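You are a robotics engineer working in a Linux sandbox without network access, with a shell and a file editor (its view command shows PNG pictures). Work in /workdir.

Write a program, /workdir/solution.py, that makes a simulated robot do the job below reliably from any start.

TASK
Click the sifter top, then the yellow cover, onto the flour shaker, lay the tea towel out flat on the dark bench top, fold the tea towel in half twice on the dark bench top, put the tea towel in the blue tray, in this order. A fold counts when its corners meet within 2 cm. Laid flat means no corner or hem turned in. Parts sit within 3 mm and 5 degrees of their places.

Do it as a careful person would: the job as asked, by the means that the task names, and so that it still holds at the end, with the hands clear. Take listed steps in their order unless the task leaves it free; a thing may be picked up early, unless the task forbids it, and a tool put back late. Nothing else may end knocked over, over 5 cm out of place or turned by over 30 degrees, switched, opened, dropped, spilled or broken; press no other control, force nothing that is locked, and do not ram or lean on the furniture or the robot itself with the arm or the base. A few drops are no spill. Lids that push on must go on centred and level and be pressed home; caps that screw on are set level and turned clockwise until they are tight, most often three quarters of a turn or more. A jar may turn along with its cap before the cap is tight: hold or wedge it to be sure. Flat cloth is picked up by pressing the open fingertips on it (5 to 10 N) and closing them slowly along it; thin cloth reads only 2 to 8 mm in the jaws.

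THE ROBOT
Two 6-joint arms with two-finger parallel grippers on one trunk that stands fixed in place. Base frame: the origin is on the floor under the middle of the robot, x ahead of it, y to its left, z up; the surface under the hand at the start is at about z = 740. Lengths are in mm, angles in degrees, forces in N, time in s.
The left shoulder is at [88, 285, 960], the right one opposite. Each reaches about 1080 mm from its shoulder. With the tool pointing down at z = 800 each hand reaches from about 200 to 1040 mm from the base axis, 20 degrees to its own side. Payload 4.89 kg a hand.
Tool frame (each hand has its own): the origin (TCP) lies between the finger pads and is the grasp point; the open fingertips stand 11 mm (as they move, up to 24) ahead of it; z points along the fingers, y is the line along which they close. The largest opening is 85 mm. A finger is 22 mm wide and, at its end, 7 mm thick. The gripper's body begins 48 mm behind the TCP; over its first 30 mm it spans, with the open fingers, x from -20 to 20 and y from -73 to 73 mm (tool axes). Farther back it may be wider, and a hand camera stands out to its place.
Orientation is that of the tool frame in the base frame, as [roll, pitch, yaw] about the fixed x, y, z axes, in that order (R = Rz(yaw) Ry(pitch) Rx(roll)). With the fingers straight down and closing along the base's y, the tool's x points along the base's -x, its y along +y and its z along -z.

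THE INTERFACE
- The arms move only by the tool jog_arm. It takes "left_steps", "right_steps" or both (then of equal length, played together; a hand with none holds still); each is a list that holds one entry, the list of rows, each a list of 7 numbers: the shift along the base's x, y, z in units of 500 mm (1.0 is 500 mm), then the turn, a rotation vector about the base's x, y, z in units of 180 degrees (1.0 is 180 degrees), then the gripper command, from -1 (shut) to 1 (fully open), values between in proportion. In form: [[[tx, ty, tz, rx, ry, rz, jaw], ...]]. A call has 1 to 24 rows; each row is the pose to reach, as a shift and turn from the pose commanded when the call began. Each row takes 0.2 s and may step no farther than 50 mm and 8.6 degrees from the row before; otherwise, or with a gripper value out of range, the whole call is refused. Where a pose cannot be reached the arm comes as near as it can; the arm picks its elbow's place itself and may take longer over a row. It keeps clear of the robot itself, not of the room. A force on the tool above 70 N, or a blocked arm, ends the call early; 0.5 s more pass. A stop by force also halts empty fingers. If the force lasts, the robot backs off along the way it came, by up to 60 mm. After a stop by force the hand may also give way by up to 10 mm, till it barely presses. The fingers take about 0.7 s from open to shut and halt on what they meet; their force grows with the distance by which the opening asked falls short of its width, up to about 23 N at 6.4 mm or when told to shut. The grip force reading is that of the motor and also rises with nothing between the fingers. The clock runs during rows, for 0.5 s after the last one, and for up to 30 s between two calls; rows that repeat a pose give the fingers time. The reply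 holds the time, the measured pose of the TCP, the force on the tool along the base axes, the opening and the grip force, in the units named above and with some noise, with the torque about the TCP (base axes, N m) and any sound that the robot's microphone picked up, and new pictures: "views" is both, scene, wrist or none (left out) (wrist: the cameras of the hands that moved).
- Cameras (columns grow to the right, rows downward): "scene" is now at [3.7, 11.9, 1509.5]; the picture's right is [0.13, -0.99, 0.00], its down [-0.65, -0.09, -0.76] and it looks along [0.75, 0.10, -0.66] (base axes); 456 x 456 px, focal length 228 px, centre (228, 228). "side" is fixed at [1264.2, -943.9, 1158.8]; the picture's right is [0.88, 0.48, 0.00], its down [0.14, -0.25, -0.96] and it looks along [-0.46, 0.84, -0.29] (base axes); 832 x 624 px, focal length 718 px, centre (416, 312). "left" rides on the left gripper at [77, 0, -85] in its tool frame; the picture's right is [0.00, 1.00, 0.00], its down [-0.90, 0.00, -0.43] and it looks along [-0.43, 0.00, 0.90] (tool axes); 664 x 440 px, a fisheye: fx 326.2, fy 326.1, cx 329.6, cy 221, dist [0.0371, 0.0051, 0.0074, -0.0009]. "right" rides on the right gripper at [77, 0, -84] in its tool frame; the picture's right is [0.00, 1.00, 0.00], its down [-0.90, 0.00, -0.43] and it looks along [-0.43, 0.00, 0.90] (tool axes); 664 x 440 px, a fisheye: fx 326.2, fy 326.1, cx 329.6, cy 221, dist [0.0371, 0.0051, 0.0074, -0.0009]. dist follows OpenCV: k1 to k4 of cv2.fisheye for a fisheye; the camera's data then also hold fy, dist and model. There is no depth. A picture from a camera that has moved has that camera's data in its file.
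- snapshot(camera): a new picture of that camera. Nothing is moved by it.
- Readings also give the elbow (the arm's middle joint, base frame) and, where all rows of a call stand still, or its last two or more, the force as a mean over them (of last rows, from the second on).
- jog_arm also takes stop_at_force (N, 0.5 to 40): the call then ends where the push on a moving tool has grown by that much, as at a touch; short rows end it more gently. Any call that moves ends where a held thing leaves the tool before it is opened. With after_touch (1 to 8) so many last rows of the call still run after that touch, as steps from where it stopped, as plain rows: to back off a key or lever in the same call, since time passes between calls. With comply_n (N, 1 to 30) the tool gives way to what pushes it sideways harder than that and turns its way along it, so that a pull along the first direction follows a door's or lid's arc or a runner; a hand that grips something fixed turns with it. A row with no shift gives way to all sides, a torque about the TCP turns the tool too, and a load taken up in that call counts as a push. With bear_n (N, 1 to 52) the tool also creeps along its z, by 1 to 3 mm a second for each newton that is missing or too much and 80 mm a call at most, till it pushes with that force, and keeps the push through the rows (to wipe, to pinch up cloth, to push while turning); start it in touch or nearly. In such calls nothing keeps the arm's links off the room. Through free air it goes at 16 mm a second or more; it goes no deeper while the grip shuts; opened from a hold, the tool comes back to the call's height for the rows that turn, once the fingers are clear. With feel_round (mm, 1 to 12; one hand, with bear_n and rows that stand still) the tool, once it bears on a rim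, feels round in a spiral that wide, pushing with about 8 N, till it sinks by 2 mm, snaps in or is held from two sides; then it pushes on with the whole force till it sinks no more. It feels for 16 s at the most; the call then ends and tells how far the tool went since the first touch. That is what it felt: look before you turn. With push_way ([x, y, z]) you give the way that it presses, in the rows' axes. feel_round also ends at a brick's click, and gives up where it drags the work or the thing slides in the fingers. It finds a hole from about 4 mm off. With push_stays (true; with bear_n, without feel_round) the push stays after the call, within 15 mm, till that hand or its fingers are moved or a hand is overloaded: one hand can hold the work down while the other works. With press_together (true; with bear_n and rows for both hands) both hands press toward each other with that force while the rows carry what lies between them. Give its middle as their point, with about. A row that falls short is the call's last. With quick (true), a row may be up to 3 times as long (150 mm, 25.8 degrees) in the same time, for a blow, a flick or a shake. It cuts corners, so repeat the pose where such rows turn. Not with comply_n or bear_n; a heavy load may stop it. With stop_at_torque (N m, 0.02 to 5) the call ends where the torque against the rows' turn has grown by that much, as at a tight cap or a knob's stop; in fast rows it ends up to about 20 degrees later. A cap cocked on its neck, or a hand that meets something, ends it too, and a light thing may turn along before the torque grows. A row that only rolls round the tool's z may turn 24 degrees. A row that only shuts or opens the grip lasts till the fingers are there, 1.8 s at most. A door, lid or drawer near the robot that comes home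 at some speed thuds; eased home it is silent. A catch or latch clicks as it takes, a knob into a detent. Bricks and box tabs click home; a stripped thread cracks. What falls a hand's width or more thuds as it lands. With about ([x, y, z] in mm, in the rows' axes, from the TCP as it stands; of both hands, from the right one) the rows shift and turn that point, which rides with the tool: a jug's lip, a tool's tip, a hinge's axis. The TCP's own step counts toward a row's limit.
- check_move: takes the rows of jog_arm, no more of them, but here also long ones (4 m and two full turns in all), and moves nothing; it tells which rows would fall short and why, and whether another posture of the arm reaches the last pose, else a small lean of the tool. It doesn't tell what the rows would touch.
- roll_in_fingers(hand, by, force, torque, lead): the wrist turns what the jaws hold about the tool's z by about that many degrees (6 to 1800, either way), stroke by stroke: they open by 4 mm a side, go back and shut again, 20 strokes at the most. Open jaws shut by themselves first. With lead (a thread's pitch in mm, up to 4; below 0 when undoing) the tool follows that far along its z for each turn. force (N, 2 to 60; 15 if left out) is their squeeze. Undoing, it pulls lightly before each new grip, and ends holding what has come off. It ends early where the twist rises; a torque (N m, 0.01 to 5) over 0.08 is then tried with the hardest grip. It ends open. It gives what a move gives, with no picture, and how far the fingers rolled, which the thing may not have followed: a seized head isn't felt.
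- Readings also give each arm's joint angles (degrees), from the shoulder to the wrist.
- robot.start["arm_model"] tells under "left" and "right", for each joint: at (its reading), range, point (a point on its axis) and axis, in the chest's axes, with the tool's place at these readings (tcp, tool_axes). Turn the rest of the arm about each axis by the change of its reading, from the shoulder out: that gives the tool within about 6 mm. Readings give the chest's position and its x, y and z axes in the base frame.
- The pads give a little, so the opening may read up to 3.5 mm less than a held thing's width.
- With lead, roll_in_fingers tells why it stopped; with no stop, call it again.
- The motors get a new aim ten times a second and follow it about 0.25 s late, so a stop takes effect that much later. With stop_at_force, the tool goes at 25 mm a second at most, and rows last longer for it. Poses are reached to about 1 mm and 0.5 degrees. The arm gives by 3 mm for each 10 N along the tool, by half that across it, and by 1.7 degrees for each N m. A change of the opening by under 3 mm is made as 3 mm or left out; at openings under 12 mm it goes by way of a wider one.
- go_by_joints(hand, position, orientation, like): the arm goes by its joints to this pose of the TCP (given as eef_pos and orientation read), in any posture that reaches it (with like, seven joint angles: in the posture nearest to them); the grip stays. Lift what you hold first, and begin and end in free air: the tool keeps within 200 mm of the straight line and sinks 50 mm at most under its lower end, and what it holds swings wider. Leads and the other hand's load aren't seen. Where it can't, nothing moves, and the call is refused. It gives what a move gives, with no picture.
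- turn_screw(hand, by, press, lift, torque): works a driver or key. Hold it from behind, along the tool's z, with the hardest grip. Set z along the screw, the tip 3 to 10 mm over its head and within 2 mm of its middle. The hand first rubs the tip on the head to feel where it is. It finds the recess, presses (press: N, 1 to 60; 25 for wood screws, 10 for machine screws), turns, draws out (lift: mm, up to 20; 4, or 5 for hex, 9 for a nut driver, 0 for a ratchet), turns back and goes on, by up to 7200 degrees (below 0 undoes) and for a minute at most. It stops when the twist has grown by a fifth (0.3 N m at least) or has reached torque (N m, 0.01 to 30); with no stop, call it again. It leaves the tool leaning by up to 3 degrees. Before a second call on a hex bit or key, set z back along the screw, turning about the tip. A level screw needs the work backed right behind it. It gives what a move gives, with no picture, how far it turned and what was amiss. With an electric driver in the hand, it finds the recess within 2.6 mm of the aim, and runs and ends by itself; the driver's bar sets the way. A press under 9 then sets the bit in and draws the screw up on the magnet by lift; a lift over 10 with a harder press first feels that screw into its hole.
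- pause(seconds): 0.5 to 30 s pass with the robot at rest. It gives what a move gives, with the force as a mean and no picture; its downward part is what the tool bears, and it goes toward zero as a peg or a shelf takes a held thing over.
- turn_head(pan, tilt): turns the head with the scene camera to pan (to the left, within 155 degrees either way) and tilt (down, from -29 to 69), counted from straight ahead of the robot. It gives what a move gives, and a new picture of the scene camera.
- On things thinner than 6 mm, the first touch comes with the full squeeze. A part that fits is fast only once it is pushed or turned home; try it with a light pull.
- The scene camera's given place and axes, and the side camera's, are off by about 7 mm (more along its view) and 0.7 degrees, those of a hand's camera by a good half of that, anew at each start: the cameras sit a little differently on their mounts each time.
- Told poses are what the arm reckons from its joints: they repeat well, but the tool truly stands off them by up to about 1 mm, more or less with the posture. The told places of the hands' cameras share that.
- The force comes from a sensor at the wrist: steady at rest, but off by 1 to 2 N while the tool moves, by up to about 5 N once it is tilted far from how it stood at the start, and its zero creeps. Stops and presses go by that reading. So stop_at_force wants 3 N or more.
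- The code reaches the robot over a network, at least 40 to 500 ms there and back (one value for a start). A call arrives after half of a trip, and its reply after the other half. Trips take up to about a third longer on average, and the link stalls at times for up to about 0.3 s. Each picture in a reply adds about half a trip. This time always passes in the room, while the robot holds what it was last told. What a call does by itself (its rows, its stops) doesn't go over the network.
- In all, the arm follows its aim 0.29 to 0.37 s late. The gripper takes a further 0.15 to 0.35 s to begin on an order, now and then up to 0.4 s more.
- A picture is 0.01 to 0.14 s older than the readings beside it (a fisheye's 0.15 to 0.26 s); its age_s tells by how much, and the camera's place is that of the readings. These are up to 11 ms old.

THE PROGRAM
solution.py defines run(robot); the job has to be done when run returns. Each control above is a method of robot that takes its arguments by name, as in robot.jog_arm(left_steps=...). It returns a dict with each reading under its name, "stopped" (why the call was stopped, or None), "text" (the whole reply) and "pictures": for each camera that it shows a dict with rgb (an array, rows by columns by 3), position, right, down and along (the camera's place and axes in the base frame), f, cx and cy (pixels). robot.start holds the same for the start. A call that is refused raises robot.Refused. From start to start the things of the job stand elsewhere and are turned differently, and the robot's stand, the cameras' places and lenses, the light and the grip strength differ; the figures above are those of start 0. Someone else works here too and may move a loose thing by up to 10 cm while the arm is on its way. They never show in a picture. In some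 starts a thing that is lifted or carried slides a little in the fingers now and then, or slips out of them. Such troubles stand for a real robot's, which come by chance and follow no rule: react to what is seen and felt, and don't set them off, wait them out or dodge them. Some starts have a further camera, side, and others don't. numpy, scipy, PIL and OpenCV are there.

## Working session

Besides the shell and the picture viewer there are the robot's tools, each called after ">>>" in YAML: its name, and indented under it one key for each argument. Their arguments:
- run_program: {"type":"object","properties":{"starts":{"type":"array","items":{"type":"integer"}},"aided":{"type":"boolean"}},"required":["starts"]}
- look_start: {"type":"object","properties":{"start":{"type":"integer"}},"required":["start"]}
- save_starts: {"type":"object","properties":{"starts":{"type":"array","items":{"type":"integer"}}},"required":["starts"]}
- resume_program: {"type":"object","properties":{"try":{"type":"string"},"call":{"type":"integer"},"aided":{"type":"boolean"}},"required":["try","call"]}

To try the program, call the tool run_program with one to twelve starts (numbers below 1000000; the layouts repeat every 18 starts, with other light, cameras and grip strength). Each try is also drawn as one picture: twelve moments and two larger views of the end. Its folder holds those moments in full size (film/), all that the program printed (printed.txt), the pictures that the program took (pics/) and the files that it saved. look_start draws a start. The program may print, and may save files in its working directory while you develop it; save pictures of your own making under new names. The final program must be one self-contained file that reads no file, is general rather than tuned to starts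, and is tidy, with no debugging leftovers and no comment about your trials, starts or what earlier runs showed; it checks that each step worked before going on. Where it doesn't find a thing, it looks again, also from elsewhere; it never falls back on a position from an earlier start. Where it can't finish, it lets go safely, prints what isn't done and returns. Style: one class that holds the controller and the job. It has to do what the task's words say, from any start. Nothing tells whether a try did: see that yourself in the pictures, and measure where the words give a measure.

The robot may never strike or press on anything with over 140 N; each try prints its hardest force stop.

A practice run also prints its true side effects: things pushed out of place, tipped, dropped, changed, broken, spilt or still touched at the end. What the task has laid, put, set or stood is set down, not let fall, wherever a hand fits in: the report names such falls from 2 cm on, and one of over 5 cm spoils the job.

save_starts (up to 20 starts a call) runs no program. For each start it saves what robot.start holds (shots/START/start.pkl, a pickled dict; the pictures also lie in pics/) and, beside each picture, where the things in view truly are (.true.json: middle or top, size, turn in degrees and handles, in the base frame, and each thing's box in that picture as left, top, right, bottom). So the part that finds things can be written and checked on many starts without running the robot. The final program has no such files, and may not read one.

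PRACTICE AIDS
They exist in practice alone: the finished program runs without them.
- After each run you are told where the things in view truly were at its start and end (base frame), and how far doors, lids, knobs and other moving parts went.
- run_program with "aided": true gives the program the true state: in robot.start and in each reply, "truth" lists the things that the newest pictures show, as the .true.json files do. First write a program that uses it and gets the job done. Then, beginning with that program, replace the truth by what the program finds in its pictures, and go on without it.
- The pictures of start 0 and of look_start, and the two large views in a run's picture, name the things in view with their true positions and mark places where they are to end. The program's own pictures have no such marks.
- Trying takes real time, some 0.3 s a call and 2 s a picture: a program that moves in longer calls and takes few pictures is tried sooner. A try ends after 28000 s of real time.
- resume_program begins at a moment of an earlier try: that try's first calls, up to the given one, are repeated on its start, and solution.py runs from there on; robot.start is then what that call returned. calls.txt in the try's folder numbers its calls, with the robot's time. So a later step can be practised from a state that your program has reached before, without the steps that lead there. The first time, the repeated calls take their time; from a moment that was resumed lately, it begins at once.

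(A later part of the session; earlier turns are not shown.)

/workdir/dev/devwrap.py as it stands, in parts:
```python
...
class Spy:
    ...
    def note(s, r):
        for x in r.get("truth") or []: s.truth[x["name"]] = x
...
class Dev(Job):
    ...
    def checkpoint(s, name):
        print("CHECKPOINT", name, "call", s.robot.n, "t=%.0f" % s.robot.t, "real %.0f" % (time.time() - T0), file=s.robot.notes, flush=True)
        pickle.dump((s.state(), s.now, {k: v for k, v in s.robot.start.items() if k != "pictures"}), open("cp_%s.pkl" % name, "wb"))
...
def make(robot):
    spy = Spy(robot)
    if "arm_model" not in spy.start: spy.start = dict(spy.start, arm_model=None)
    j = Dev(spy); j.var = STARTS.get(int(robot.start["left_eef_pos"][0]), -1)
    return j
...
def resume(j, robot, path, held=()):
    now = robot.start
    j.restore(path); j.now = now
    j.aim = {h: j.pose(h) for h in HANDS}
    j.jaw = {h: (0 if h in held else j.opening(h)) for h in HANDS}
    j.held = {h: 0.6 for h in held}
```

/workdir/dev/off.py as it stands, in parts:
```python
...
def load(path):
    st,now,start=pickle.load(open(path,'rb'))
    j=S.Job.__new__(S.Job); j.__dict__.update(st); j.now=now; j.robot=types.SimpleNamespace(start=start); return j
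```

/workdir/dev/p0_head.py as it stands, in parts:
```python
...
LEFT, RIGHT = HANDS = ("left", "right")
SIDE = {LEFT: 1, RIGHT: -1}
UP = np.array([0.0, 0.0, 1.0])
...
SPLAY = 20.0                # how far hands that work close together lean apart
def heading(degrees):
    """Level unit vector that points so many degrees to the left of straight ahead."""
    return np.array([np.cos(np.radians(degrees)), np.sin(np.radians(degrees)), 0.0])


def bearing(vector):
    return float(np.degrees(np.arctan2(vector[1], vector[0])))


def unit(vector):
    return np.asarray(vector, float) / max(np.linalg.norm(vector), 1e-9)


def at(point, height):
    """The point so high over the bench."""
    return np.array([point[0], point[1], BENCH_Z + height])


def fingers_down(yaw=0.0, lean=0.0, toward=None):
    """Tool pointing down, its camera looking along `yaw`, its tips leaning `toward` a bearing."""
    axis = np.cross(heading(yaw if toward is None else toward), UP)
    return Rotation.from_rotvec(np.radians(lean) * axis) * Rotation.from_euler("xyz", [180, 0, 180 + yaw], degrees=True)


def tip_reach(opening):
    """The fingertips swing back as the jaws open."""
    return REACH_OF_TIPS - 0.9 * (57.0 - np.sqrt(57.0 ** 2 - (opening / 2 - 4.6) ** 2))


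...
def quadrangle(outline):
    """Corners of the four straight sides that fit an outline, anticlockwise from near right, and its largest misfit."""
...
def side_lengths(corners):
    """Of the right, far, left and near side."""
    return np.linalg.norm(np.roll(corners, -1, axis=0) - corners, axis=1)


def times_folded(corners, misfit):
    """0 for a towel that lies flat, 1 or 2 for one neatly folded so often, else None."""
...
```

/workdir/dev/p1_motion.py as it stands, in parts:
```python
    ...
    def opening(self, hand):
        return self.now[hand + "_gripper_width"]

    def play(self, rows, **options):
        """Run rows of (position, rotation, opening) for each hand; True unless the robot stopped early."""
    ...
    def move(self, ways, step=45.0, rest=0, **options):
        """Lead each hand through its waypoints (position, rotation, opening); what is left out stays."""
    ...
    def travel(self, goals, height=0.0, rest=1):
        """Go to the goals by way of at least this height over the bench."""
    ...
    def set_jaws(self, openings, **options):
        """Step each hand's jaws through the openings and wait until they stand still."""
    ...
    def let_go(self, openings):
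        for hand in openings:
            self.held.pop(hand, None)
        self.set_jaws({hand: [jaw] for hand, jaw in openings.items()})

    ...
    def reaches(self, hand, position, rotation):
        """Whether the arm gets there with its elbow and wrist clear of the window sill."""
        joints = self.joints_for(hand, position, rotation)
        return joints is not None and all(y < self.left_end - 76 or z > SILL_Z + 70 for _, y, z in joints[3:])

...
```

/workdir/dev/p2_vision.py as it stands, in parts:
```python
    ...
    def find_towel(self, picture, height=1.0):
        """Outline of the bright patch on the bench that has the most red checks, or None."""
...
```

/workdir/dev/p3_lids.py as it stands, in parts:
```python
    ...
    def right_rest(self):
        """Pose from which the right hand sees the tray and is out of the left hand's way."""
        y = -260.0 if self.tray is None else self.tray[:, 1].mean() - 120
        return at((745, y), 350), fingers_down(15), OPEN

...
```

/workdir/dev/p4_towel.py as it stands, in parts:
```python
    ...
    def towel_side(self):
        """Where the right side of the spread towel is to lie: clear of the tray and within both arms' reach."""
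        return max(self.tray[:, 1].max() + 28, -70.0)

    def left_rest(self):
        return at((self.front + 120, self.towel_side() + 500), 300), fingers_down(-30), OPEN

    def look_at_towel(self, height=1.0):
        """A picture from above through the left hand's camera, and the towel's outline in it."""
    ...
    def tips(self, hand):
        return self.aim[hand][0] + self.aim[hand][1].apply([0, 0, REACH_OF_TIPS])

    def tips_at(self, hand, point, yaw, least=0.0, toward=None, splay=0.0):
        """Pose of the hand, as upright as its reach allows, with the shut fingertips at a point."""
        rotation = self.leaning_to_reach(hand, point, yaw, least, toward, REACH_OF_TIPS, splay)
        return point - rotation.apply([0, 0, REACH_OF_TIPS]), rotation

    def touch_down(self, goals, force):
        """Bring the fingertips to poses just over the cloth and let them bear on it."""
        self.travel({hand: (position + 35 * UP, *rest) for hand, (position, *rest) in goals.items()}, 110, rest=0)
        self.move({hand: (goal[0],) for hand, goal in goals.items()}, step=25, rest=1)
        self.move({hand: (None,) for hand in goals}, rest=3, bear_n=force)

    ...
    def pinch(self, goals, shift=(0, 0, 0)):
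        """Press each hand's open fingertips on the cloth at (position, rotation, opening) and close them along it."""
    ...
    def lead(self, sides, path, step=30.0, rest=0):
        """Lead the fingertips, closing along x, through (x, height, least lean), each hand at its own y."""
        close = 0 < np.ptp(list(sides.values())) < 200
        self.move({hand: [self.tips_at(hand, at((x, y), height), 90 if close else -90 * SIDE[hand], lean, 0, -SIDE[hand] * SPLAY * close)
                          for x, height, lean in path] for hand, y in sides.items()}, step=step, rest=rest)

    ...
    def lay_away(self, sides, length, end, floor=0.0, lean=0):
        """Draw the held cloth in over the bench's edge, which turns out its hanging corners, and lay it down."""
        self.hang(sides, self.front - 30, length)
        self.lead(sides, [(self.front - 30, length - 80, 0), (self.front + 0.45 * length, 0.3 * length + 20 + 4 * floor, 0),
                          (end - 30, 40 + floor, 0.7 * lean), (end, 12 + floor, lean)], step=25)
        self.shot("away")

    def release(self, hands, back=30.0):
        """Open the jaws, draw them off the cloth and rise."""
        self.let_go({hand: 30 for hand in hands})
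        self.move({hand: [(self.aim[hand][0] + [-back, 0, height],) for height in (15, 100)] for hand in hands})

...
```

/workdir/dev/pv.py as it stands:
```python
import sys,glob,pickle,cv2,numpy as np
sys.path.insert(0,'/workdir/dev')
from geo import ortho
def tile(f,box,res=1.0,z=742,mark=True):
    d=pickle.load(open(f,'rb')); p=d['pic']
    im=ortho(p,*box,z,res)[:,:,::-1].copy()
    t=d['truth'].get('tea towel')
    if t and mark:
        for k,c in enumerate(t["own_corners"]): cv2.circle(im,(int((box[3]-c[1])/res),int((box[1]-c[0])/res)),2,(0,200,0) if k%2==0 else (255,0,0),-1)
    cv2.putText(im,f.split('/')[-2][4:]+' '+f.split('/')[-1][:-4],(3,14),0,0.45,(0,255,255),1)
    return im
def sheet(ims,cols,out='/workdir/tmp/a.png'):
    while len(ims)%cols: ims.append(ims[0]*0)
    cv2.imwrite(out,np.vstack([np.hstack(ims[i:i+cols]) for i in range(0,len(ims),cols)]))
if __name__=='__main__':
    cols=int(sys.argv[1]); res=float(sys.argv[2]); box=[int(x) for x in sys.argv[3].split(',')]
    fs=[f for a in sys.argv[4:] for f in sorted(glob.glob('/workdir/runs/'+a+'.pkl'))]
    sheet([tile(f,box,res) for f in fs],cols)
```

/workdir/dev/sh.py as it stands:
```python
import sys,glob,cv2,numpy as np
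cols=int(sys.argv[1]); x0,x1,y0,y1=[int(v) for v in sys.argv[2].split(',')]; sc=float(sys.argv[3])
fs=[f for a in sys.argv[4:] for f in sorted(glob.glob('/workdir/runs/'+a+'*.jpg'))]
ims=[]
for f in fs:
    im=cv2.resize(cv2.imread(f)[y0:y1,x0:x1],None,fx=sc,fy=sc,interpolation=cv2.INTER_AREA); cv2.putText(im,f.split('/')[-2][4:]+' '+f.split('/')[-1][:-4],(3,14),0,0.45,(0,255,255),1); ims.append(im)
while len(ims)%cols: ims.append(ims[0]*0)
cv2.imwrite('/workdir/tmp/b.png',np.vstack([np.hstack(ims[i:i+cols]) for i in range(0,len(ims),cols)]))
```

View /workdir/tmp/a.png

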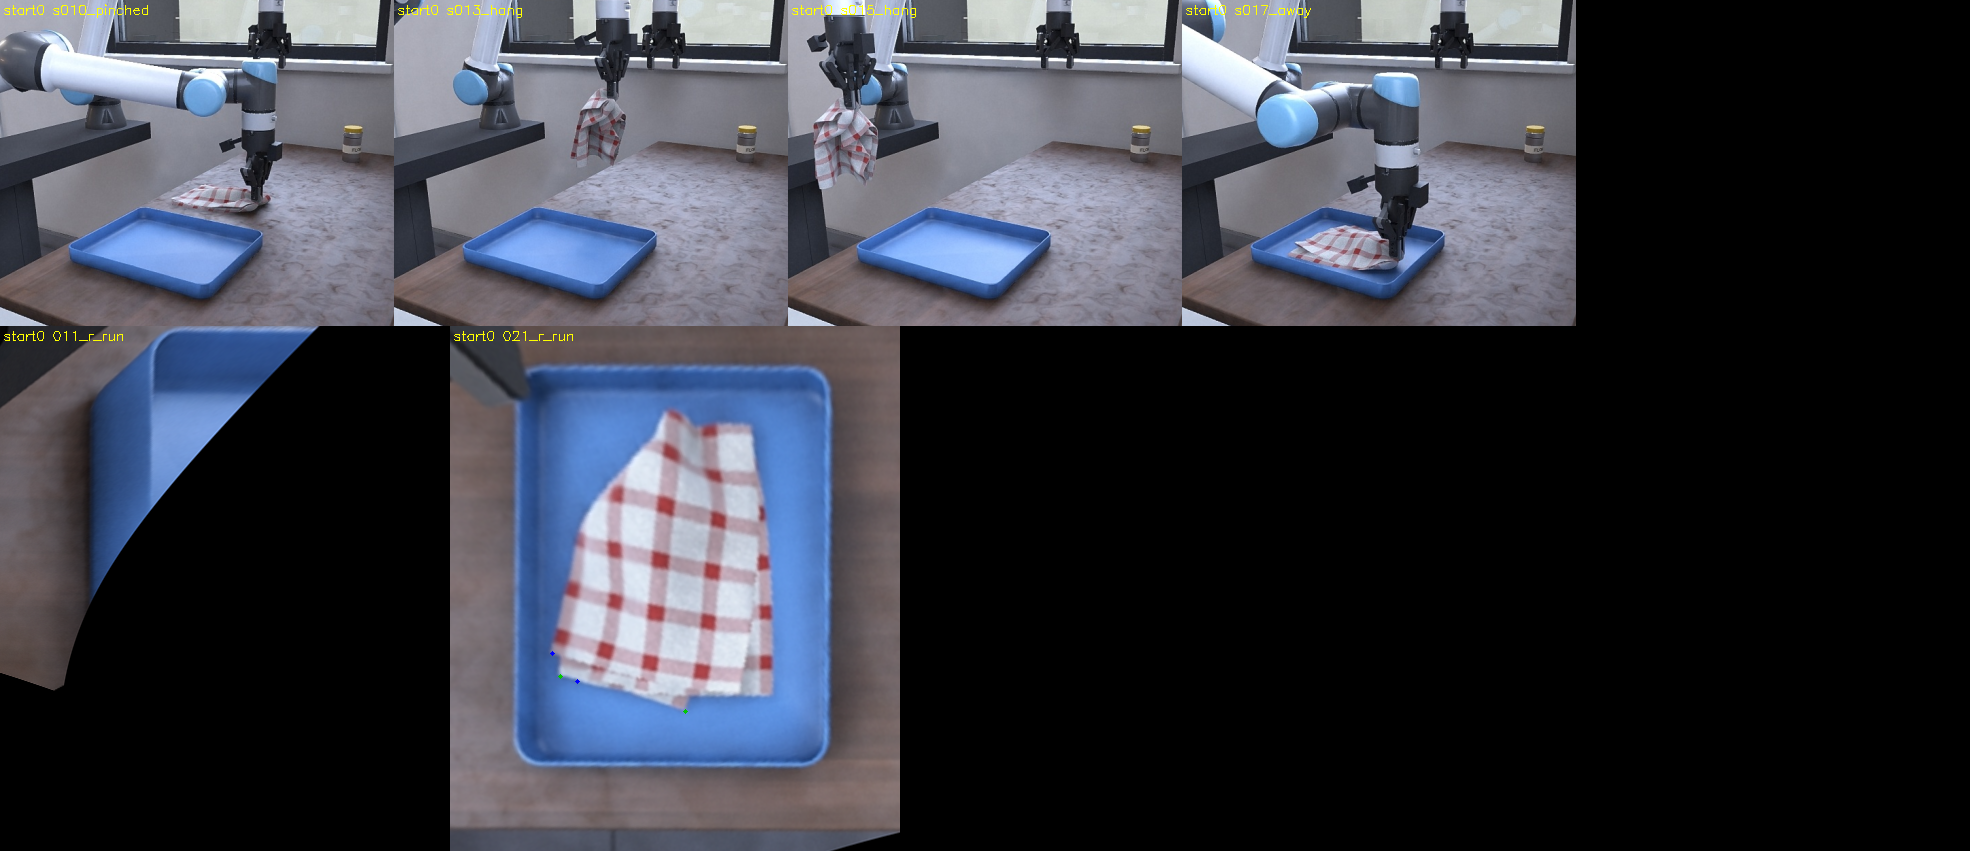

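```bash
cd /workdir/dev; cat ../runs/018_start0/notes.txt; ls ../runs/018_start0; grep -n "def fold_again" -A32 ../runs/018_start0/solution.py | cut -c1-170; python3 nn.py 017 | cut -c1-900
```

```text
look #3 t282 1 [156,437,157,432] 7 | open 0.51 top 10 gaps [7, 8, 426, 433, 434, 441]
pinch #9 t303 [37,23] [44,22] 
look #22 t328 2 [223,158,227,156] 11 | open 0.26 top 33 gaps [13, 15, 18, 19, 22, 23]
pinch #29 t340 [37,22] [64,17] 
tray #38 t361 [219,179,212,156] 28 | open 0.27 top 31 gaps [8, 15, 16, 34, 39, 50]
003_l_look_at_towel.pkl
022_l_look_at_towel.pkl
023_r_put_in_tray.pkl
038_r_put_in_tray.pkl
calls.txt
film
film.png
log.txt
notes.txt
pics
printed.txt
s012_lift.jpg
s015_hang.jpg
s017_down.jpg
s032_carry.jpg
s034_down.jpg
solution.py
889:    def fold_again(self, corners):
890-        """Lift the strip by both ends of its short middle line, swing it round and lay it down doubled."""
891-        near, far = corners[[0, 3]].mean(0), corners[1:3].mean(0)
892-        middle, across, span = (near + far) / 2, unit(far - near), np.linalg.norm(far - near) - 32
893-        self.pinch_close(middle - span / 2 * across, middle + span / 2 * across, 48.0)
894-        stages = [(110, bearing(across)), (230, bearing(across))] + [(230, yaw) for yaw in np.linspace(bearing(across), 90, 9)]
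895-        self.move({hand: [self.tips_at(hand, at(middle, height) + side * span / 2 * heading(yaw), yaw, splay=-side * SPLAY)
896-                          for height, yaw in stages] for hand, side in SIDE.items()}, step=25)
897-        self.shot("lift")
898-        self.lay_down({RIGHT: middle[1] - span / 2, LEFT: middle[1] + span / 2}, 200, self.front + 70, 60)
899-        self.release(HANDS)
900-
901-    def put_in_tray(self, corners):
902-        """Carry the folded towel by both ends of its fold and lay it along the tray."""
903-        if not self.find_tray(self.picture(RIGHT)):
904-            self.search_tray()
905-        right, left = corners[[0, 3]] + 18 * unit(corners[1:3].sum(0) - corners[[0, 3]].sum(0))
906-        along, span = unit(left - right), np.linalg.norm(left - right) - 36
907-        self.pinch_close(right + 18 * along, left - 18 * along, 48.0)
908-        x, y = (right + left) / 2
909-        self.lead({RIGHT: y - span / 2, LEFT: y + span / 2}, [(x + 110, 150, 10), (x + 160, 250, 15)], step=22)
910-        x, y = self.tray.mean(0)
911-        sides = {RIGHT: y - span / 2, LEFT: y + span / 2}
912-        self.lead(sides, [(x + 110, 250, 15)], step=22, rest=4)
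913-        self.shot("carry")
914-        self.lead(sides, [(x + 110, 205, 20), (x + 20, 150, 30), (x - 70, 50, 35), (x - 90, 18, 35)], step=20)
915-        self.shot("down")
916-        self.release(HANDS, 12)
917-        self.move({LEFT: self.left_rest(), RIGHT: self.right_rest()}, rest=1)
918-        corners, misfit = quadrangle(self.find_towel(self.picture(RIGHT), 10.0))
919-        self.note("tray", corners, side_lengths(corners), misfit)
920-
921-    def hands_off(self):
0: L#65(.20) T#75:440 T#88:438 L#103(.58) hem2,-1 laid#118:404 L0#126(.97 [312,430,315,429] 3 h9 [311 426 311 426]) L1#141(.51 [155,441,158,434] 7 h10 g[7,8,426,433,434,441]) L#159(.29 [197,255,241,217] 66 h44 g[69,88,116,130,154,190]) T#169:472 L#184(.44) hem6,-1 laid#199:363 L#202(.81)
2: L#59(.17) T#69:415 T#82:431 L#97(.55) hem7,-1 laid#112:404 L#120(.91 [318,394,304,420] 41 h29 [310 372 172 364]) hem7,1 laid#135:432 L#143(.97 [298,432,317,433] 45 h22 [278 425 260 369]) hem3,-1 laid#158:436 L#166(.99 [313,429,310,439] 42 h9 [313 427 262 379])
3: L#59(.19) T#69:417 T#82:447 L#97(.46) hem9,1 laid#112:109 L#115(.46) hem8,-1 laid#130:423 L#138(.93 [307,414,316,424] 26 h22 [298 332 291 410]) hem5,1 laid#153:438 L#161(.99 [312,436,316,438] 11 h7 [299 419 312 430]) hem4,-1 laid#176:436 L#184(1 [314,437,316,439] 13 h10 [298 416 313 436]) hem3,1 laid#199:439 L#207(1 [318,438,308,438] 19 h21 [298 420 263 428])
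5: L#59(.20) T#69:451 L#84(.54) hem5,-1 laid#99:406 L#107(.97 [315,418,308,442] 11 h12 [283 385 312 431]) hem4,1 !the pinch caught no cloth#112 L#118(.84) hem4,-1 laid#133:438 L#141(.98 [317,400,326,506] 30 h11 [296 416 315 431]) hem5,-1 laid#156:440 L#164(.99 [322,414,309,479] 18 h12 [296 420 314 427]) hem2,-1 laid#179:440 L#187(.99 [319,409,314,489] 23 h12 [297 420 315 427]) !the pinch caught no cloth#192 L#197(.99 [320,416,311,474] 21 h12 [297 420 315 427])
6: L#72(.19) T#82:444 L#97(.54) hem3,-1 laid#112:433 L0#120(.98 [312,429,312,433] 7 h11 [308 429 306 427]) L1#135(.48 [156,439,154,436] 10 h19 g[12,17,425,428,431,434]) L2#153(.27 [222,179,214,168] 16 h27 g[7,9,12,20,24,33]) TRAY#169(.29 [203,205,218,155] 24 h39 g[19,22,41,46,62,82]) END t=398 r1513
7: L#59(.20) T#69:400 T#82:419 T#95:413 L#110(.43) T#120:410 T#133:325 T#146:422 L#161(.69) hem4,-1 laid#176:436 L#184(.99 [315,433,315,439] 36 h12 [268 394 299 417])
8: L#59(.19) T#69:403 T#82:445 L#97(.54) hem9,-1 laid#112:426 L#120(.94 [306,427,306,429] 30 h21 [300 349 275 418]) hem5,1 laid#135:435 L#143(.98 [309,433,313,437] 6 h6 [314 429 313 429]) hem2,-1 !stopped in row 1 (left hand): the held thing l#148 L#153(.96 [303,431,312,440] 18 h27 [265 422 299 432]) hem2,1 laid#168:437 L#176(.97 [328,450,271,414] 16 h20 [315 432 256 415]) hem3,-1 laid#191:435 L#199(1 [313,433,315,437] 4 h9 [310 429 314 437])
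9: L#59(.18) T#69:407 T#82:432 L#97(.53) hem4,-1 !the pinch caught no cloth#102 L#108(.50) hem4,-1 laid#123:349 L#126(.76) hem8,1 laid#141:437 L#149(.98 [320,434,305,438] 7 h16 [308 434 260 409]) hem2,-1 laid#164:440 L#172(1 [318,434,311,444] 6 h11 [314 432 297 418])
10: L#59(.18) T#69:378 T#82:392 T#95:368 L#110(.53) hem14,1 laid#125:208 L#128(.51) T#138:394 T#151:427 !the pinch caught no cloth#156 L#162(.48)
11: L#49(.19) !stopped in row 3 (left hand): the held thing l#53 L#58(.20) T#68:387 T#81:358 T#94:469 L#109(.37) T#119:494 L#134(.58) hem3,-1 laid#149:442 L0#157(.98 [315,430,313,437] 5 h11 [311 429 314 432]) L1#172(.50 [157,439,157,433] 10 h16 g[1,5,433,434,436,437]) L2#190(.27 [220,173,221,156] 16 h20 g[9,17,17,17,20,23]) TRAY#206(.24 [191,161,216,159] 14 h35 g[5,9,13,19,20,24]) END t=462 r1994
12: L#59(.17) T#69:407 T#82:421 T#95:451 !the pinch caught no cloth#100 L#106(.46) hem13,1 !stopped in row 1 (left hand): the held thing l#111 L#116(.47) hem12,1 laid#131:395 L#134(.64) hem8,-1 laid#149:388 L#152(.87) hem4,1 laid#167:391 L#170(.83) hem6,-1 laid#185:390 L#188(.87)
13: L#59(.18) T#69:453 L#84(.54) hem6,-1 laid#99:431 L#107(.64) hem3,1 laid#122:433 L#130(.95 [316,437,315,410] 15 h19 [310 374 293 415]) hem3,1 laid#145:424 L#153(.98 [322,435,309,436] 17 h20 [314 370 290 416]) hem5,-1 !stopped in row 1 (left hand): the held thing l#158 L#163(.95 [315,431,297,440] 22 h20 [293 372 280 413]) hem5,-1 laid#178:440 L#186(1 [324,428,305,459] 18 h11 [301 434 297 417])
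```

```bash
cd /workdir/dev; cat > r4.py <<'E'
def look(j, h=3.5):
    picture, outline = j.look_at_towel(h); corners, misfit = quadrangle(outline)
    j.note("look", str(times_folded(corners, misfit)), side_lengths(corners), misfit); return corners
def fold2(self, corners):
        near, far = corners[[0, 3]].mean(0), corners[1:3].mean(0)
        middle, yaw, span = (near + far) / 2, bearing(far - near), np.linalg.norm(far - near) - 24
        goals = {}
        for hand, side in SIDE.items():
            rotation = fingers_down(yaw, -side * SPLAY)
            goals[hand] = (at(middle, 12) + side * span / 2 * heading(yaw) - rotation.apply([0, 0, tip_reach(48)]), rotation, 48)
        self.pinch(goals)
        span = np.linalg.norm((self.tips(LEFT) - self.tips(RIGHT))[:2])
        stages = [(110, yaw)] + [(235, turn) for turn in np.linspace(yaw, 90, 9)]
        self.move({hand: [self.tips_at(hand, at(middle, height) + side * span / 2 * heading(turn), turn, splay=-side * SPLAY)
                          for height, turn in stages] for hand, side in SIDE.items()}, step=25)
        sides = {hand: self.towel_side() + 120 + side * span / 2 for hand, side in SIDE.items()}
        self.lay_away(sides, 205, self.front + 240, lean=15)
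        self.checkpoint("held")
        return sides
def run(robot):
    j = make(robot)
    try:
        resume(j, robot, "/workdir/runs/017_start0/cp_f1.pkl")
        sides = fold2(j, look(j))
        poses = dict(j.aim)
        j.let_go({h: 36 for h in HANDS})
        j.shot("open")
        j.move({h: (j.aim[h][0] + 70 * UP,) for h in HANDS}, step=20, rest=3)
        j.shot("up"); j.picture(RIGHT)
        look(j, 6)
        j.shot("clear")
        j.checkpoint("f2")
        j.travel({h: (p + [4, 0, 45], r, 48) for h, (p, r) in poses.items()}, 110)
        j.move({h: (p + [4, 0, -2],) for h, (p, r) in poses.items()}, step=20, rest=1)
        j.shot("around"); j.picture(RIGHT)
        j.set_jaws({h: [0] for h in HANDS})
        j.note("pinch", *[(j.opening(h) * 10, j.now[h + "_grasp_force"]) for h in HANDS])
        j.held = {h: 0.6 for h in HANDS}
        j.lead(sides, [(j.front + 215, 90, 0), (j.front + 130, 245, 0)], step=25)
        x, y = j.tray.mean(0); mid = np.mean(list(sides.values()))
        sides = {h: v - mid + y for h, v in sides.items()}
        j.lay_away(sides, 205, x + 85, floor=5.0)
        j.release(HANDS, -25)
        j.move({LEFT: j.left_rest(), RIGHT: j.right_rest()}, rest=1)
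        corners, misfit = quadrangle(j.find_towel(j.picture(RIGHT), 10.0))
        j.note("tray", corners, side_lengths(corners), misfit)
    except Exception:
        print(traceback.format_exc()[-400:], file=j.robot.notes, flush=True)
E
./mk.sh p0_head.py p1_motion.py p2_vision.py p3_lids.py p4_towel.py devwrap.py r4.py
```

```text
ok
```

>>> resume_program:
  try: "017_start0"
  call: 141
  aided: true

```text
start 0: the program ran to its end; ended at 339 s after 30 calls; force stops 0; side effects: none; picture: runs/023_start0/film.png
truly, at the start (base frame, mm): flour shaker middle [653.0, 537.0, 784.0], turned -114.0 degrees; sifter top middle [682.0, 343.0, 751.0], turned 150.0 degrees; shaker cover middle [765.0, 599.0, 747.0], turned 11.0 degrees; tea towel middle [860.0, 106.0, 760.0], its own corners [[804.0, 229.0, 741.0], [800.0, 120.0, 741.0], [970.0, 1.0, 741.0], [823.0, 46.0, 773.0]], 20% lying open; dark bench top top [885.0, 100.0, 740.0], turned -90.0 degrees; linen tray top [780.0, -245.0, 744.0], turned -90.0 degrees; blue tray middle [780.0, -245.0, 755.0], turned -90.0 degrees
truly, at the end (base frame, mm): flour shaker middle [926.0, 571.0, 784.0], turned -115.0 degrees; sifter top middle [926.0, 571.0, 831.0], turned 147.0 degrees; shaker cover middle [926.0, 571.0, 841.0], turned 12.0 degrees; tea towel middle [743.0, 63.0, 744.0], its own corners [[647.0, 141.0, 741.0], [642.0, 136.0, 742.0], [637.0, 143.0, 744.0], [652.0, 149.0, 746.0]], 27% lying open; dark bench top top [885.0, 100.0, 740.0], turned -90.0 degrees; linen tray top [780.0, -245.0, 744.0], turned -90.0 degrees; blue tray middle [780.0, -245.0, 755.0], turned -90.0 degrees
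```

```bash
cd /workdir/dev; cat ../runs/023_start0/notes.txt; ls ../runs/023_start0 | tr '\n' ' '; python3 sh.py 4 150,650,200,520 0.95 '023_start0/s0'; python3 pv.py 2 0.9 560,980,-420,250 '023_start0/02*look*' '023_start0/0[3-9]*_r_run'; python3 - <<'P'
import cv2,numpy as np
a=cv2.imread('/workdir/tmp/a.png'); b=cv2.imread('/workdir/tmp/b.png'); w=max(a.shape[1],b.shape[1])
cv2.imwrite('/workdir/tmp/a.png',np.vstack([np.pad(x,((0,0),(0,w-x.shape[1]),(0,0))) for x in (b,a)]))
P
```

```text
look #3 t282 1 [155,439,157,432] 7 | open 0.51 top 10 gaps [7, 8, 426, 433, 434, 441]
pinch #8 t298 [39,23] [32,22] 
CHECKPOINT held call 15 t=314 real 260
look #23 t325 2 [221,157,220,160] 8 | open 0.26 top 17 gaps [7, 7, 8, 11, 11, 13]
CHECKPOINT f2 call 24 t=325 real 291
pinch #29 t336 [0,0] [0,18] 
ep=step, rest=rest)
                      ^^^^^^^^^^^^^^^^^^^^^^^^^^^^^^^^^^^^^^^^^^^^^^^^^^^^^^^^^^^^^^^^^^^^^^^^^^^^^^^^^
  File "solution.py", line 300, in move
    finished = self.play({hand: way + way[-1:] * rest for hand, way in rows.items()}, **options)
  File "solution.py", line 273, in play
    raise RuntimeError(f"the {hand} hand lost its load")
RuntimeError: the left hand lost its load

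003_l_look_at_towel.pkl 020_r_run.pkl 023_l_look_at_towel.pkl 028_r_run.pkl calls.txt cp_f2.pkl cp_held.pkl film film.png log.txt notes.txt pics printed.txt s013_hang.jpg s015_away.jpg s017_open.jpg s019_up.jpg s024_clear.jpg s027_around.jpg solution.py 
```

View /workdir/tmp/a.png

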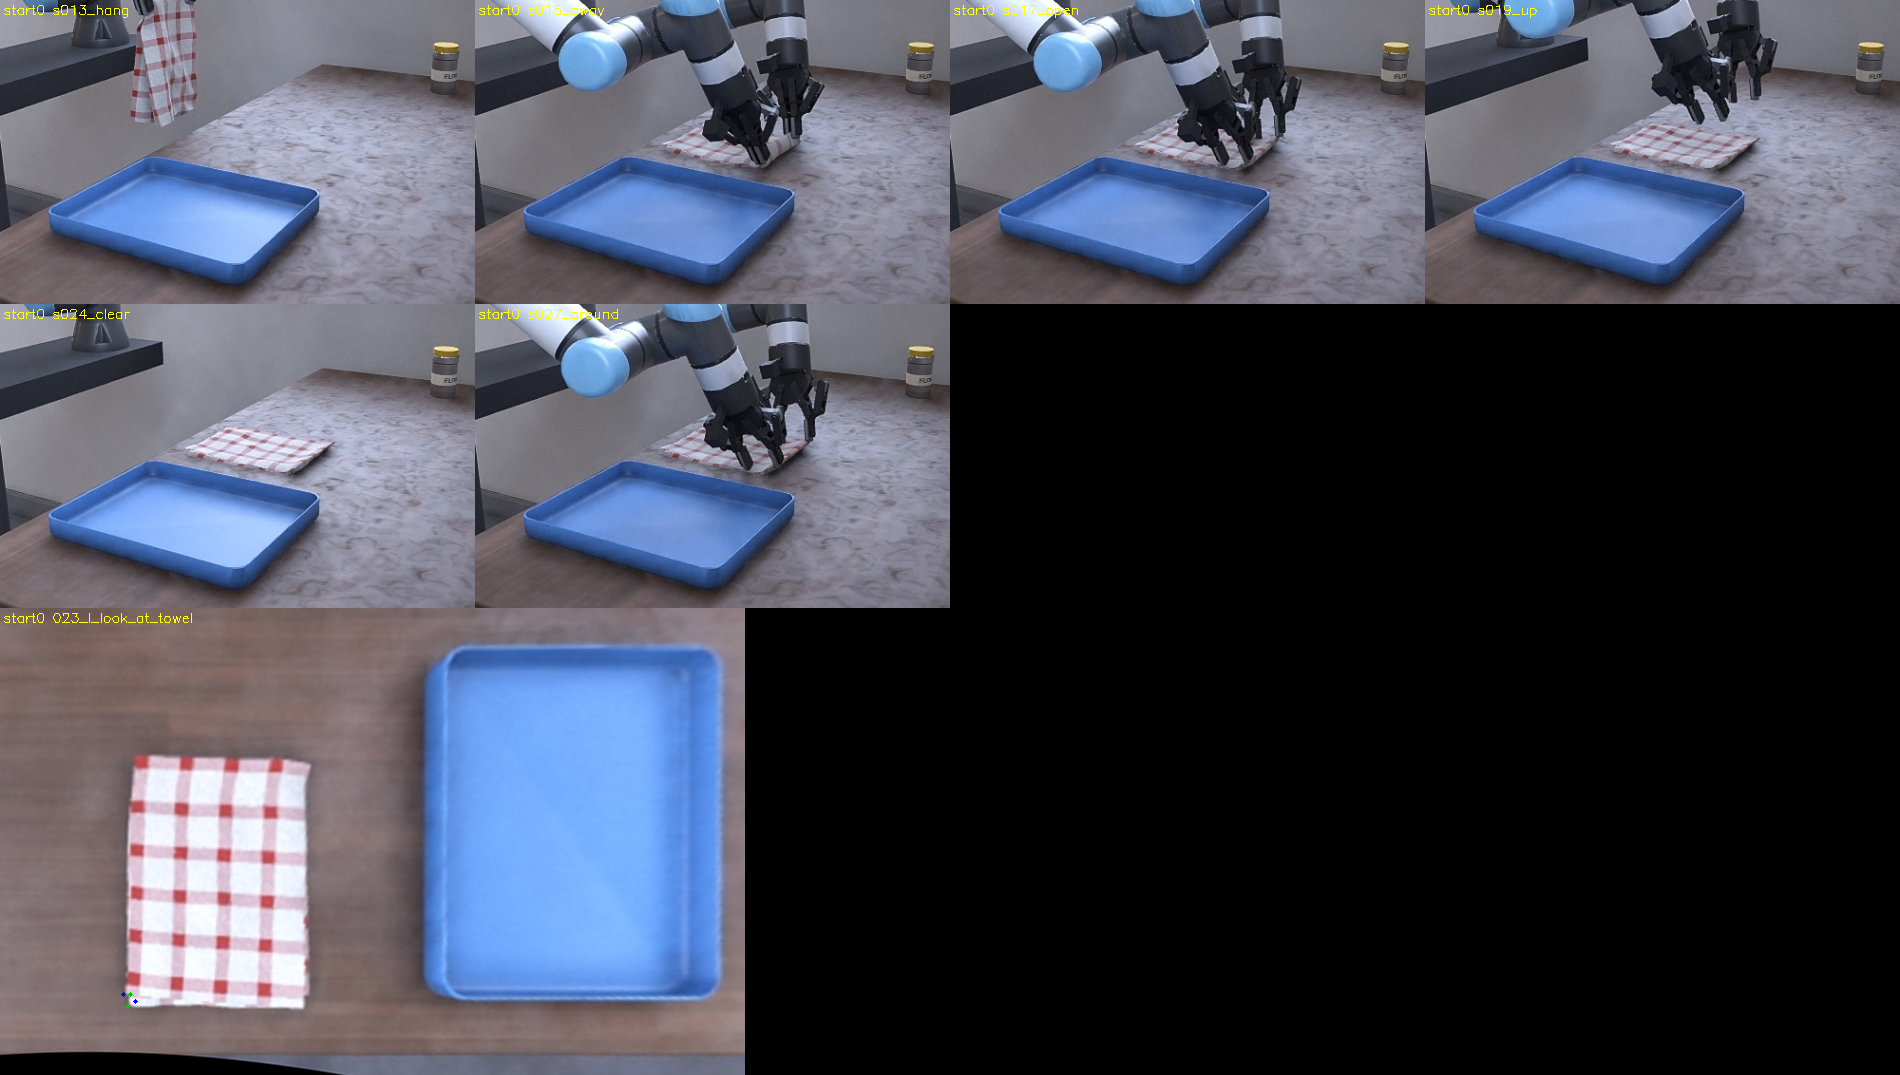

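```bash
cd /workdir/dev; grep -n "def put_in_tray" -A22 ../runs/019_start0/solution.py | cut -c1-190; sed -n 22,28p ../runs/019_start0/log.txt | cut -c1-260; python3 - <<'P'
import pickle,cv2,numpy as np
ims=[]
for f in ('020_r_run','028_r_run'):
    d=pickle.load(open(f'/workdir/runs/023_start0/{f}.pkl','rb')); ims.append(cv2.resize(d['pic']['rgb'][:,:,::-1],None,fx=1.2,fy=1.2))
s=cv2.imread('/workdir/runs/023_start0/s024_clear.jpg')[300:400,330:500]; s=cv2.resize(s,None,fx=5.28,fy=5.28,interpolation=cv2.INTER_CUBIC)
cv2.imwrite('/workdir/tmp/a.png',np.hstack([ims[0],s[:528]]))
P
```

```text
903:    def put_in_tray(self, corners):
904-        """Carry the folded towel by its fold and draw it in over the tray's rim."""
905-        self.move({LEFT: self.left_rest()})
906-        if not self.find_tray(self.picture(RIGHT)):
907-            self.search_tray()
908-        spine, along = corners[1:3].mean(0), unit(corners[2] - corners[1])
909-        inward = np.array([-along[1], along[0], 0])
910-        self.pinch({RIGHT: self.pinching_pose(RIGHT, at(spine, 12) + 13 * inward, along, 52.0)}, 26 * inward)
911-        self.lead({RIGHT: spine[1]}, [(spine[0] - 130, 140, 0), (spine[0] - 180, 235, 0)], step=22)
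912-        x, y = self.tray.mean(0)
913-        self.lead({RIGHT: y}, [(self.front + 50, 260, 0)], step=25)
914-        self.lay_away({RIGHT: y}, 195, x + 92, floor=6.0)
915-        self.release([RIGHT], -20)
916-        self.move({RIGHT: self.right_rest()}, rest=1)
917-        corners, misfit = quadrangle(self.find_towel(self.picture(RIGHT), 10.0))
918-        self.note("tray", corners, side_lengths(corners), misfit)
919-
920-    def hands_off(self):
921-        """Lay down on the bench whatever cloth is still held, and take the hands away."""
922-        if self.held:
923-            lowest = self.towel_side() + 70
924-            shift = max(0, lowest - min(self.aim[hand][0][1] for hand in self.held))
925-            self.lead({hand: self.aim[hand][0][1] + shift for hand in self.held}, [(self.front + 150, 25, 0)])
22 snapshot {'camera': 'right'} put_in_tray>picture>picture
23 t=328.0 pinch>touch_down>travel {} | r [831.0, 47.6, 807.7] F[0.1, 0.8, -0.7] w52.4 g0.1 
24 t=329.2 put_in_tray>pinch>touch_down {} | r [831.8, 47.6, 772.2] F[-0.3, -0.4, -0.6] w52.4 g0.1 
25 t=330.7 put_in_tray>pinch>touch_down {'bear_n': 7} | r [831.3, 47.1, 763.7] F[0.1, 0.2, 5.6] w52.9 g0.8 
26 t=333.0 put_in_tray>pinch {'bear_n': 7} | r [806.6, 49.2, 767.6] F[2.9, -0.1, 7.5] w6.9 g8.5 
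27 t=335.5 put_in_tray>pinch {} | r [805.4, 48.9, 783.5] F[0.0, 0.0, -1.3] w3.7 g23.0 
28 t=338.6 put_in_tray>lead {} | r [662.9, 47.2, 993.8] F[0.4, 0.1, -1.4] w3.7 g22.8 
```

View /workdir/tmp/a.png

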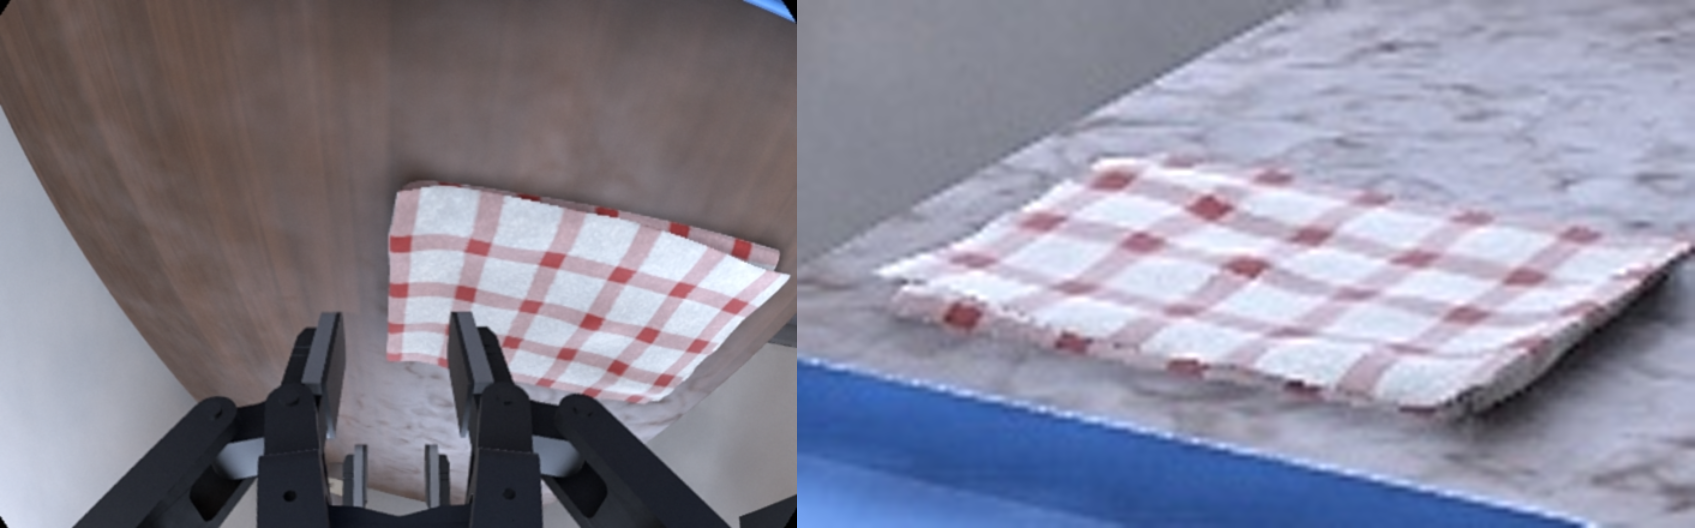

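```bash
cd /workdir/dev; cat > r5.py <<'E'
def look(j, h=3.5):
    picture, outline = j.look_at_towel(h); corners, misfit = quadrangle(outline)
    j.note("look", str(times_folded(corners, misfit)), side_lengths(corners), misfit); return corners
def run(robot):
    j = make(robot)
    try:
        resume(j, robot, "/workdir/runs/023_start0/cp_f2.pkl")
        corners = look(j, 10)
        j.move({LEFT: j.left_rest()})
        spine, along = corners[1:3].mean(0), unit(corners[2] - corners[1])
        inward = np.array([-along[1], along[0], 0])
        W, IN = 44.0, 24.0
        rotation = fingers_down(bearing(along), 4, bearing(inward))
        position = at(spine, 14) + (IN - W / 2) * inward - rotation.apply([0, 0, tip_reach(W)])
        print("reach", j.reaches(RIGHT, position, rotation), position, file=j.robot.notes)
        j.touch_down({RIGHT: (position, rotation, W)}, 5)
        j.picture(RIGHT)
        j.play({RIGHT: [(j.aim[RIGHT][0] + share * (W / 2 - 3) * inward + [0.2 * (i % 2), 0, 0], rotation, W * (1 - share))
                          for i, share in enumerate(np.minimum(np.arange(1, 9) / 6, 1), 1)]}, bear_n=5)
        j.picture(RIGHT)
        j.move({RIGHT: [(j.aim[RIGHT][0] + lift * UP,) for lift in (0.5, 1, 2, 4, 10, 20)]})
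        j.note("pinch", (j.opening(RIGHT) * 10, j.now["right_grasp_force"]))
        j.held[RIGHT] = 0.6
        j.lead({RIGHT: spine[1]}, [(spine[0] - 90, 140, 0), (spine[0] - 140, 245, 0)], step=22)
        x, y = j.tray.mean(0)
        j.lead({RIGHT: y}, [(j.front + 50, 260, 0)], step=25)
        j.lay_away({RIGHT: y}, 200, x + 85, floor=5.0)
        j.release([RIGHT], -20)
        j.move({RIGHT: j.right_rest()}, rest=1)
        corners, misfit = quadrangle(j.find_towel(j.picture(RIGHT), 10.0))
        j.note("tray", corners, side_lengths(corners), misfit)
    except Exception:
        print(traceback.format_exc()[-400:], file=j.robot.notes, flush=True)
E
./mk.sh p0_head.py p1_motion.py p2_vision.py p3_lids.py p4_towel.py devwrap.py r5.py
cat > v2.sh <<'E'
#!/bin/bash
# v2.sh RUN_startS : side shots on top, raw hand pictures in the middle, plan of the last picture
cd /workdir/dev; python3 - "$@" <<'P'
import sys,glob,pickle,cv2,numpy as np
from pv import tile
d='/workdir/runs/'+sys.argv[1]
ims=[cv2.resize(cv2.imread(f)[90:540,100:700],(500,375),interpolation=cv2.INTER_AREA) for f in sorted(glob.glob(d+'/s*.jpg'))]
ps=sorted(glob.glob(d+'/0*_r_*.pkl'))
ims+=[cv2.resize(pickle.load(open(f,'rb'))['pic']['rgb'][130:,125:538,::-1],(500,375)) for f in ps[:-1]]
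c=pickle.load(open(ps[-1],'rb'))['state']['tray'].mean(0).astype(int)
ims.append(cv2.resize(tile(ps[-1],(c[0]-165,c[0]+165,c[1]-220,c[1]+220),0.88,z=750),(500,375)))
n=3 if len(ims)<=6 else 4
while len(ims)%n: ims.append(ims[0]*0)
cv2.imwrite('/workdir/tmp/a.png',np.vstack([np.hstack(ims[i:i+n]) for i in range(0,len(ims),n)]))
P
cat ../runs/$1/notes.txt
E
chmod +x v2.sh
```

```text
ok
```

>>> resume_program:
  try: "023_start0"
  call: 24
  aided: true

```text
start 0: the program ran to its end; ended at 51 s after 9 calls; force stops 0; side effects: none; picture: runs/024_start0/film.png
truly, at the start (base frame, mm): flour shaker middle [653.0, 537.0, 784.0], turned -114.0 degrees; sifter top middle [682.0, 343.0, 751.0], turned 150.0 degrees; shaker cover middle [765.0, 599.0, 747.0], turned 11.0 degrees; tea towel middle [860.0, 106.0, 760.0], its own corners [[804.0, 229.0, 741.0], [800.0, 120.0, 741.0], [970.0, 1.0, 741.0], [823.0, 46.0, 773.0]], 20% lying open; dark bench top top [885.0, 100.0, 740.0], turned -90.0 degrees; linen tray top [780.0, -245.0, 744.0], turned -90.0 degrees; blue tray middle [780.0, -245.0, 755.0], turned -90.0 degrees
truly, at the end (base frame, mm): flour shaker middle [653.0, 520.0, 784.0], turned -115.0 degrees; sifter top middle [653.0, 520.0, 831.0], turned 147.0 degrees; shaker cover middle [765.0, 599.0, 747.0], turned 11.0 degrees; tea towel middle [860.0, 106.0, 760.0], its own corners [[804.0, 229.0, 741.0], [800.0, 120.0, 741.0], [970.0, 1.0, 741.0], [823.0, 46.0, 773.0]], 20% lying open; dark bench top top [885.0, 100.0, 740.0], turned -90.0 degrees; linen tray top [780.0, -245.0, 744.0], turned -90.0 degrees; blue tray middle [780.0, -245.0, 755.0], turned -90.0 degrees
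```

```bash
cd /workdir/dev; ./v2.sh 024_start0; sed -n 5,12p ../runs/024_start0/log.txt | cut -c1-200
```

```text
look #3 t42 None [130,188,189,270] 48 | open 0.20 top 59 gaps [83, 109, 157, 186, 207, 282]
reach False [956.4  81.2 775.5]
         ~~~~~~~~~~~~~~~~~~^^^^^^^^^^^^^^^^^^^^
  File "solution.py", line 994, in call
    r = f(**kw); s.n += 1; s.note(r); s.t = r.get("t", s.t)
    return self._answer()
           ~~~~~~~~~~~~^^
Refused: row 1 steps farther than a row can; nothing moved

5 t=48.5 touch_down>travel {} | r [877.7, -82.7, 937.5] F[-0.1, -0.3, 0.2] w44.4 g0.1 ['right hand out of reach, approached as far as the arm can: row 10 (row 10: joint 3 at its end (1 is at the shoul
6 t=49.4 touch_down {} | r [879.9, -75.7, 928.7] F[0.3, -0.2, 0.0] w44.4 g0.0 ['right hand out of reach, approached as far as the arm can: row 1 (row 1: joint 3 at its end (1 is at the shoulder); shor
7 t=50.9 touch_down {'bear_n': 5} | r [879.3, -76.2, 920.8] F[0.1, 0.0, -0.1] w44.4 g0.0 
8 snapshot {'camera': 'right'} picture>picture
```

View /workdir/tmp/a.png

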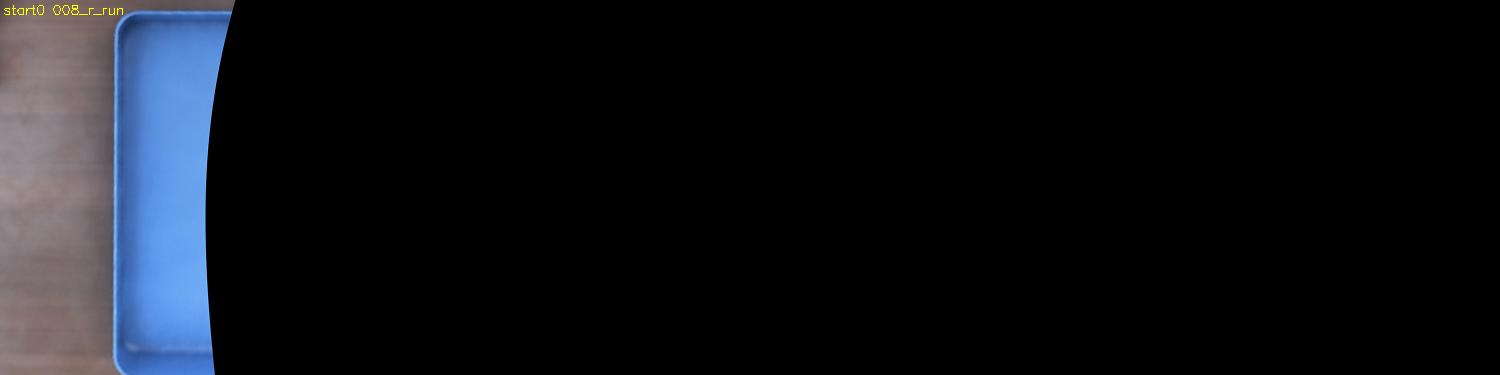

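>>> resume_program:
  try: "023_start0"
  call: 165
  aided: true

```text
start 0: the program ran to its end; ended at 362 s after 22 calls; force stops 0; side effects: none; picture: runs/025_start0/film.png
truly, at the start (base frame, mm): flour shaker middle [653.0, 537.0, 784.0], turned -114.0 degrees; sifter top middle [682.0, 343.0, 751.0], turned 150.0 degrees; shaker cover middle [765.0, 599.0, 747.0], turned 11.0 degrees; tea towel middle [860.0, 106.0, 760.0], its own corners [[804.0, 229.0, 741.0], [800.0, 120.0, 741.0], [970.0, 1.0, 741.0], [823.0, 46.0, 773.0]], 20% lying open; dark bench top top [885.0, 100.0, 740.0], turned -90.0 degrees; linen tray top [780.0, -245.0, 744.0], turned -90.0 degrees; blue tray middle [780.0, -245.0, 755.0], turned -90.0 degrees
truly, at the end (base frame, mm): flour shaker middle [926.0, 571.0, 784.0], turned -115.0 degrees; sifter top middle [926.0, 571.0, 831.0], turned 147.0 degrees; shaker cover middle [926.0, 571.0, 841.0], turned 12.0 degrees; tea towel middle [772.0, -249.0, 749.0], its own corners [[664.0, -172.0, 745.0], [662.0, -177.0, 750.0], [654.0, -192.0, 748.0], [684.0, -194.0, 751.0]], 26% lying open; dark bench top top [885.0, 100.0, 740.0], turned -90.0 degrees; linen tray top [780.0, -245.0, 744.0], turned -90.0 degrees; blue tray middle [780.0, -245.0, 755.0], turned -90.0 degrees
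```

```bash
cd /workdir/dev; ./v2.sh 025_start0; sed -n 5,12p ../runs/025_start0/log.txt | cut -c1-200
```

```text
look #3 t328 2 [218,153,218,160] 5 | open 0.26 top 17 gaps [7, 7, 8, 11, 11, 13]
reach False [841.5  56.3 775.5]
pinch #11 t342 [28,23] 
tray #22 t362 [215,148,226,157] 10 | open 0.26 top 33 gaps [7, 17, 22, 27, 30, 30]
5 t=333.1 touch_down>travel {} | r [836.0, 37.5, 859.4] F[-0.4, 0.1, -0.8] w44.4 g0.0 ['right hand out of reach, approached as far as the arm can: row 13 (row 13: joint 3 at its end (1 is at the shoul
6 t=335.0 touch_down {} | r [839.7, 55.2, 776.0] F[0.0, 0.2, -0.1] w44.4 g0.1 
7 t=336.4 touch_down {'bear_n': 5} | r [838.6, 55.0, 766.6] F[-0.2, 0.2, 0.0] w44.4 g0.1 
8 snapshot {'camera': 'right'} picture>picture
9 t=339.5  {'bear_n': 5} | r [820.0, 56.2, 772.4] F[-0.8, -0.5, 7.9] w4.4 g23.0 
10 snapshot {'camera': 'right'} picture>picture
11 t=341.5  {} | r [820.1, 55.4, 787.5] F[0.1, 0.2, -1.0] w2.8 g22.7 
12 t=344.6 lead {} | r [702.0, 55.9, 1004.0] F[0.4, 0.2, -1.5] w2.8 g23.0 
```

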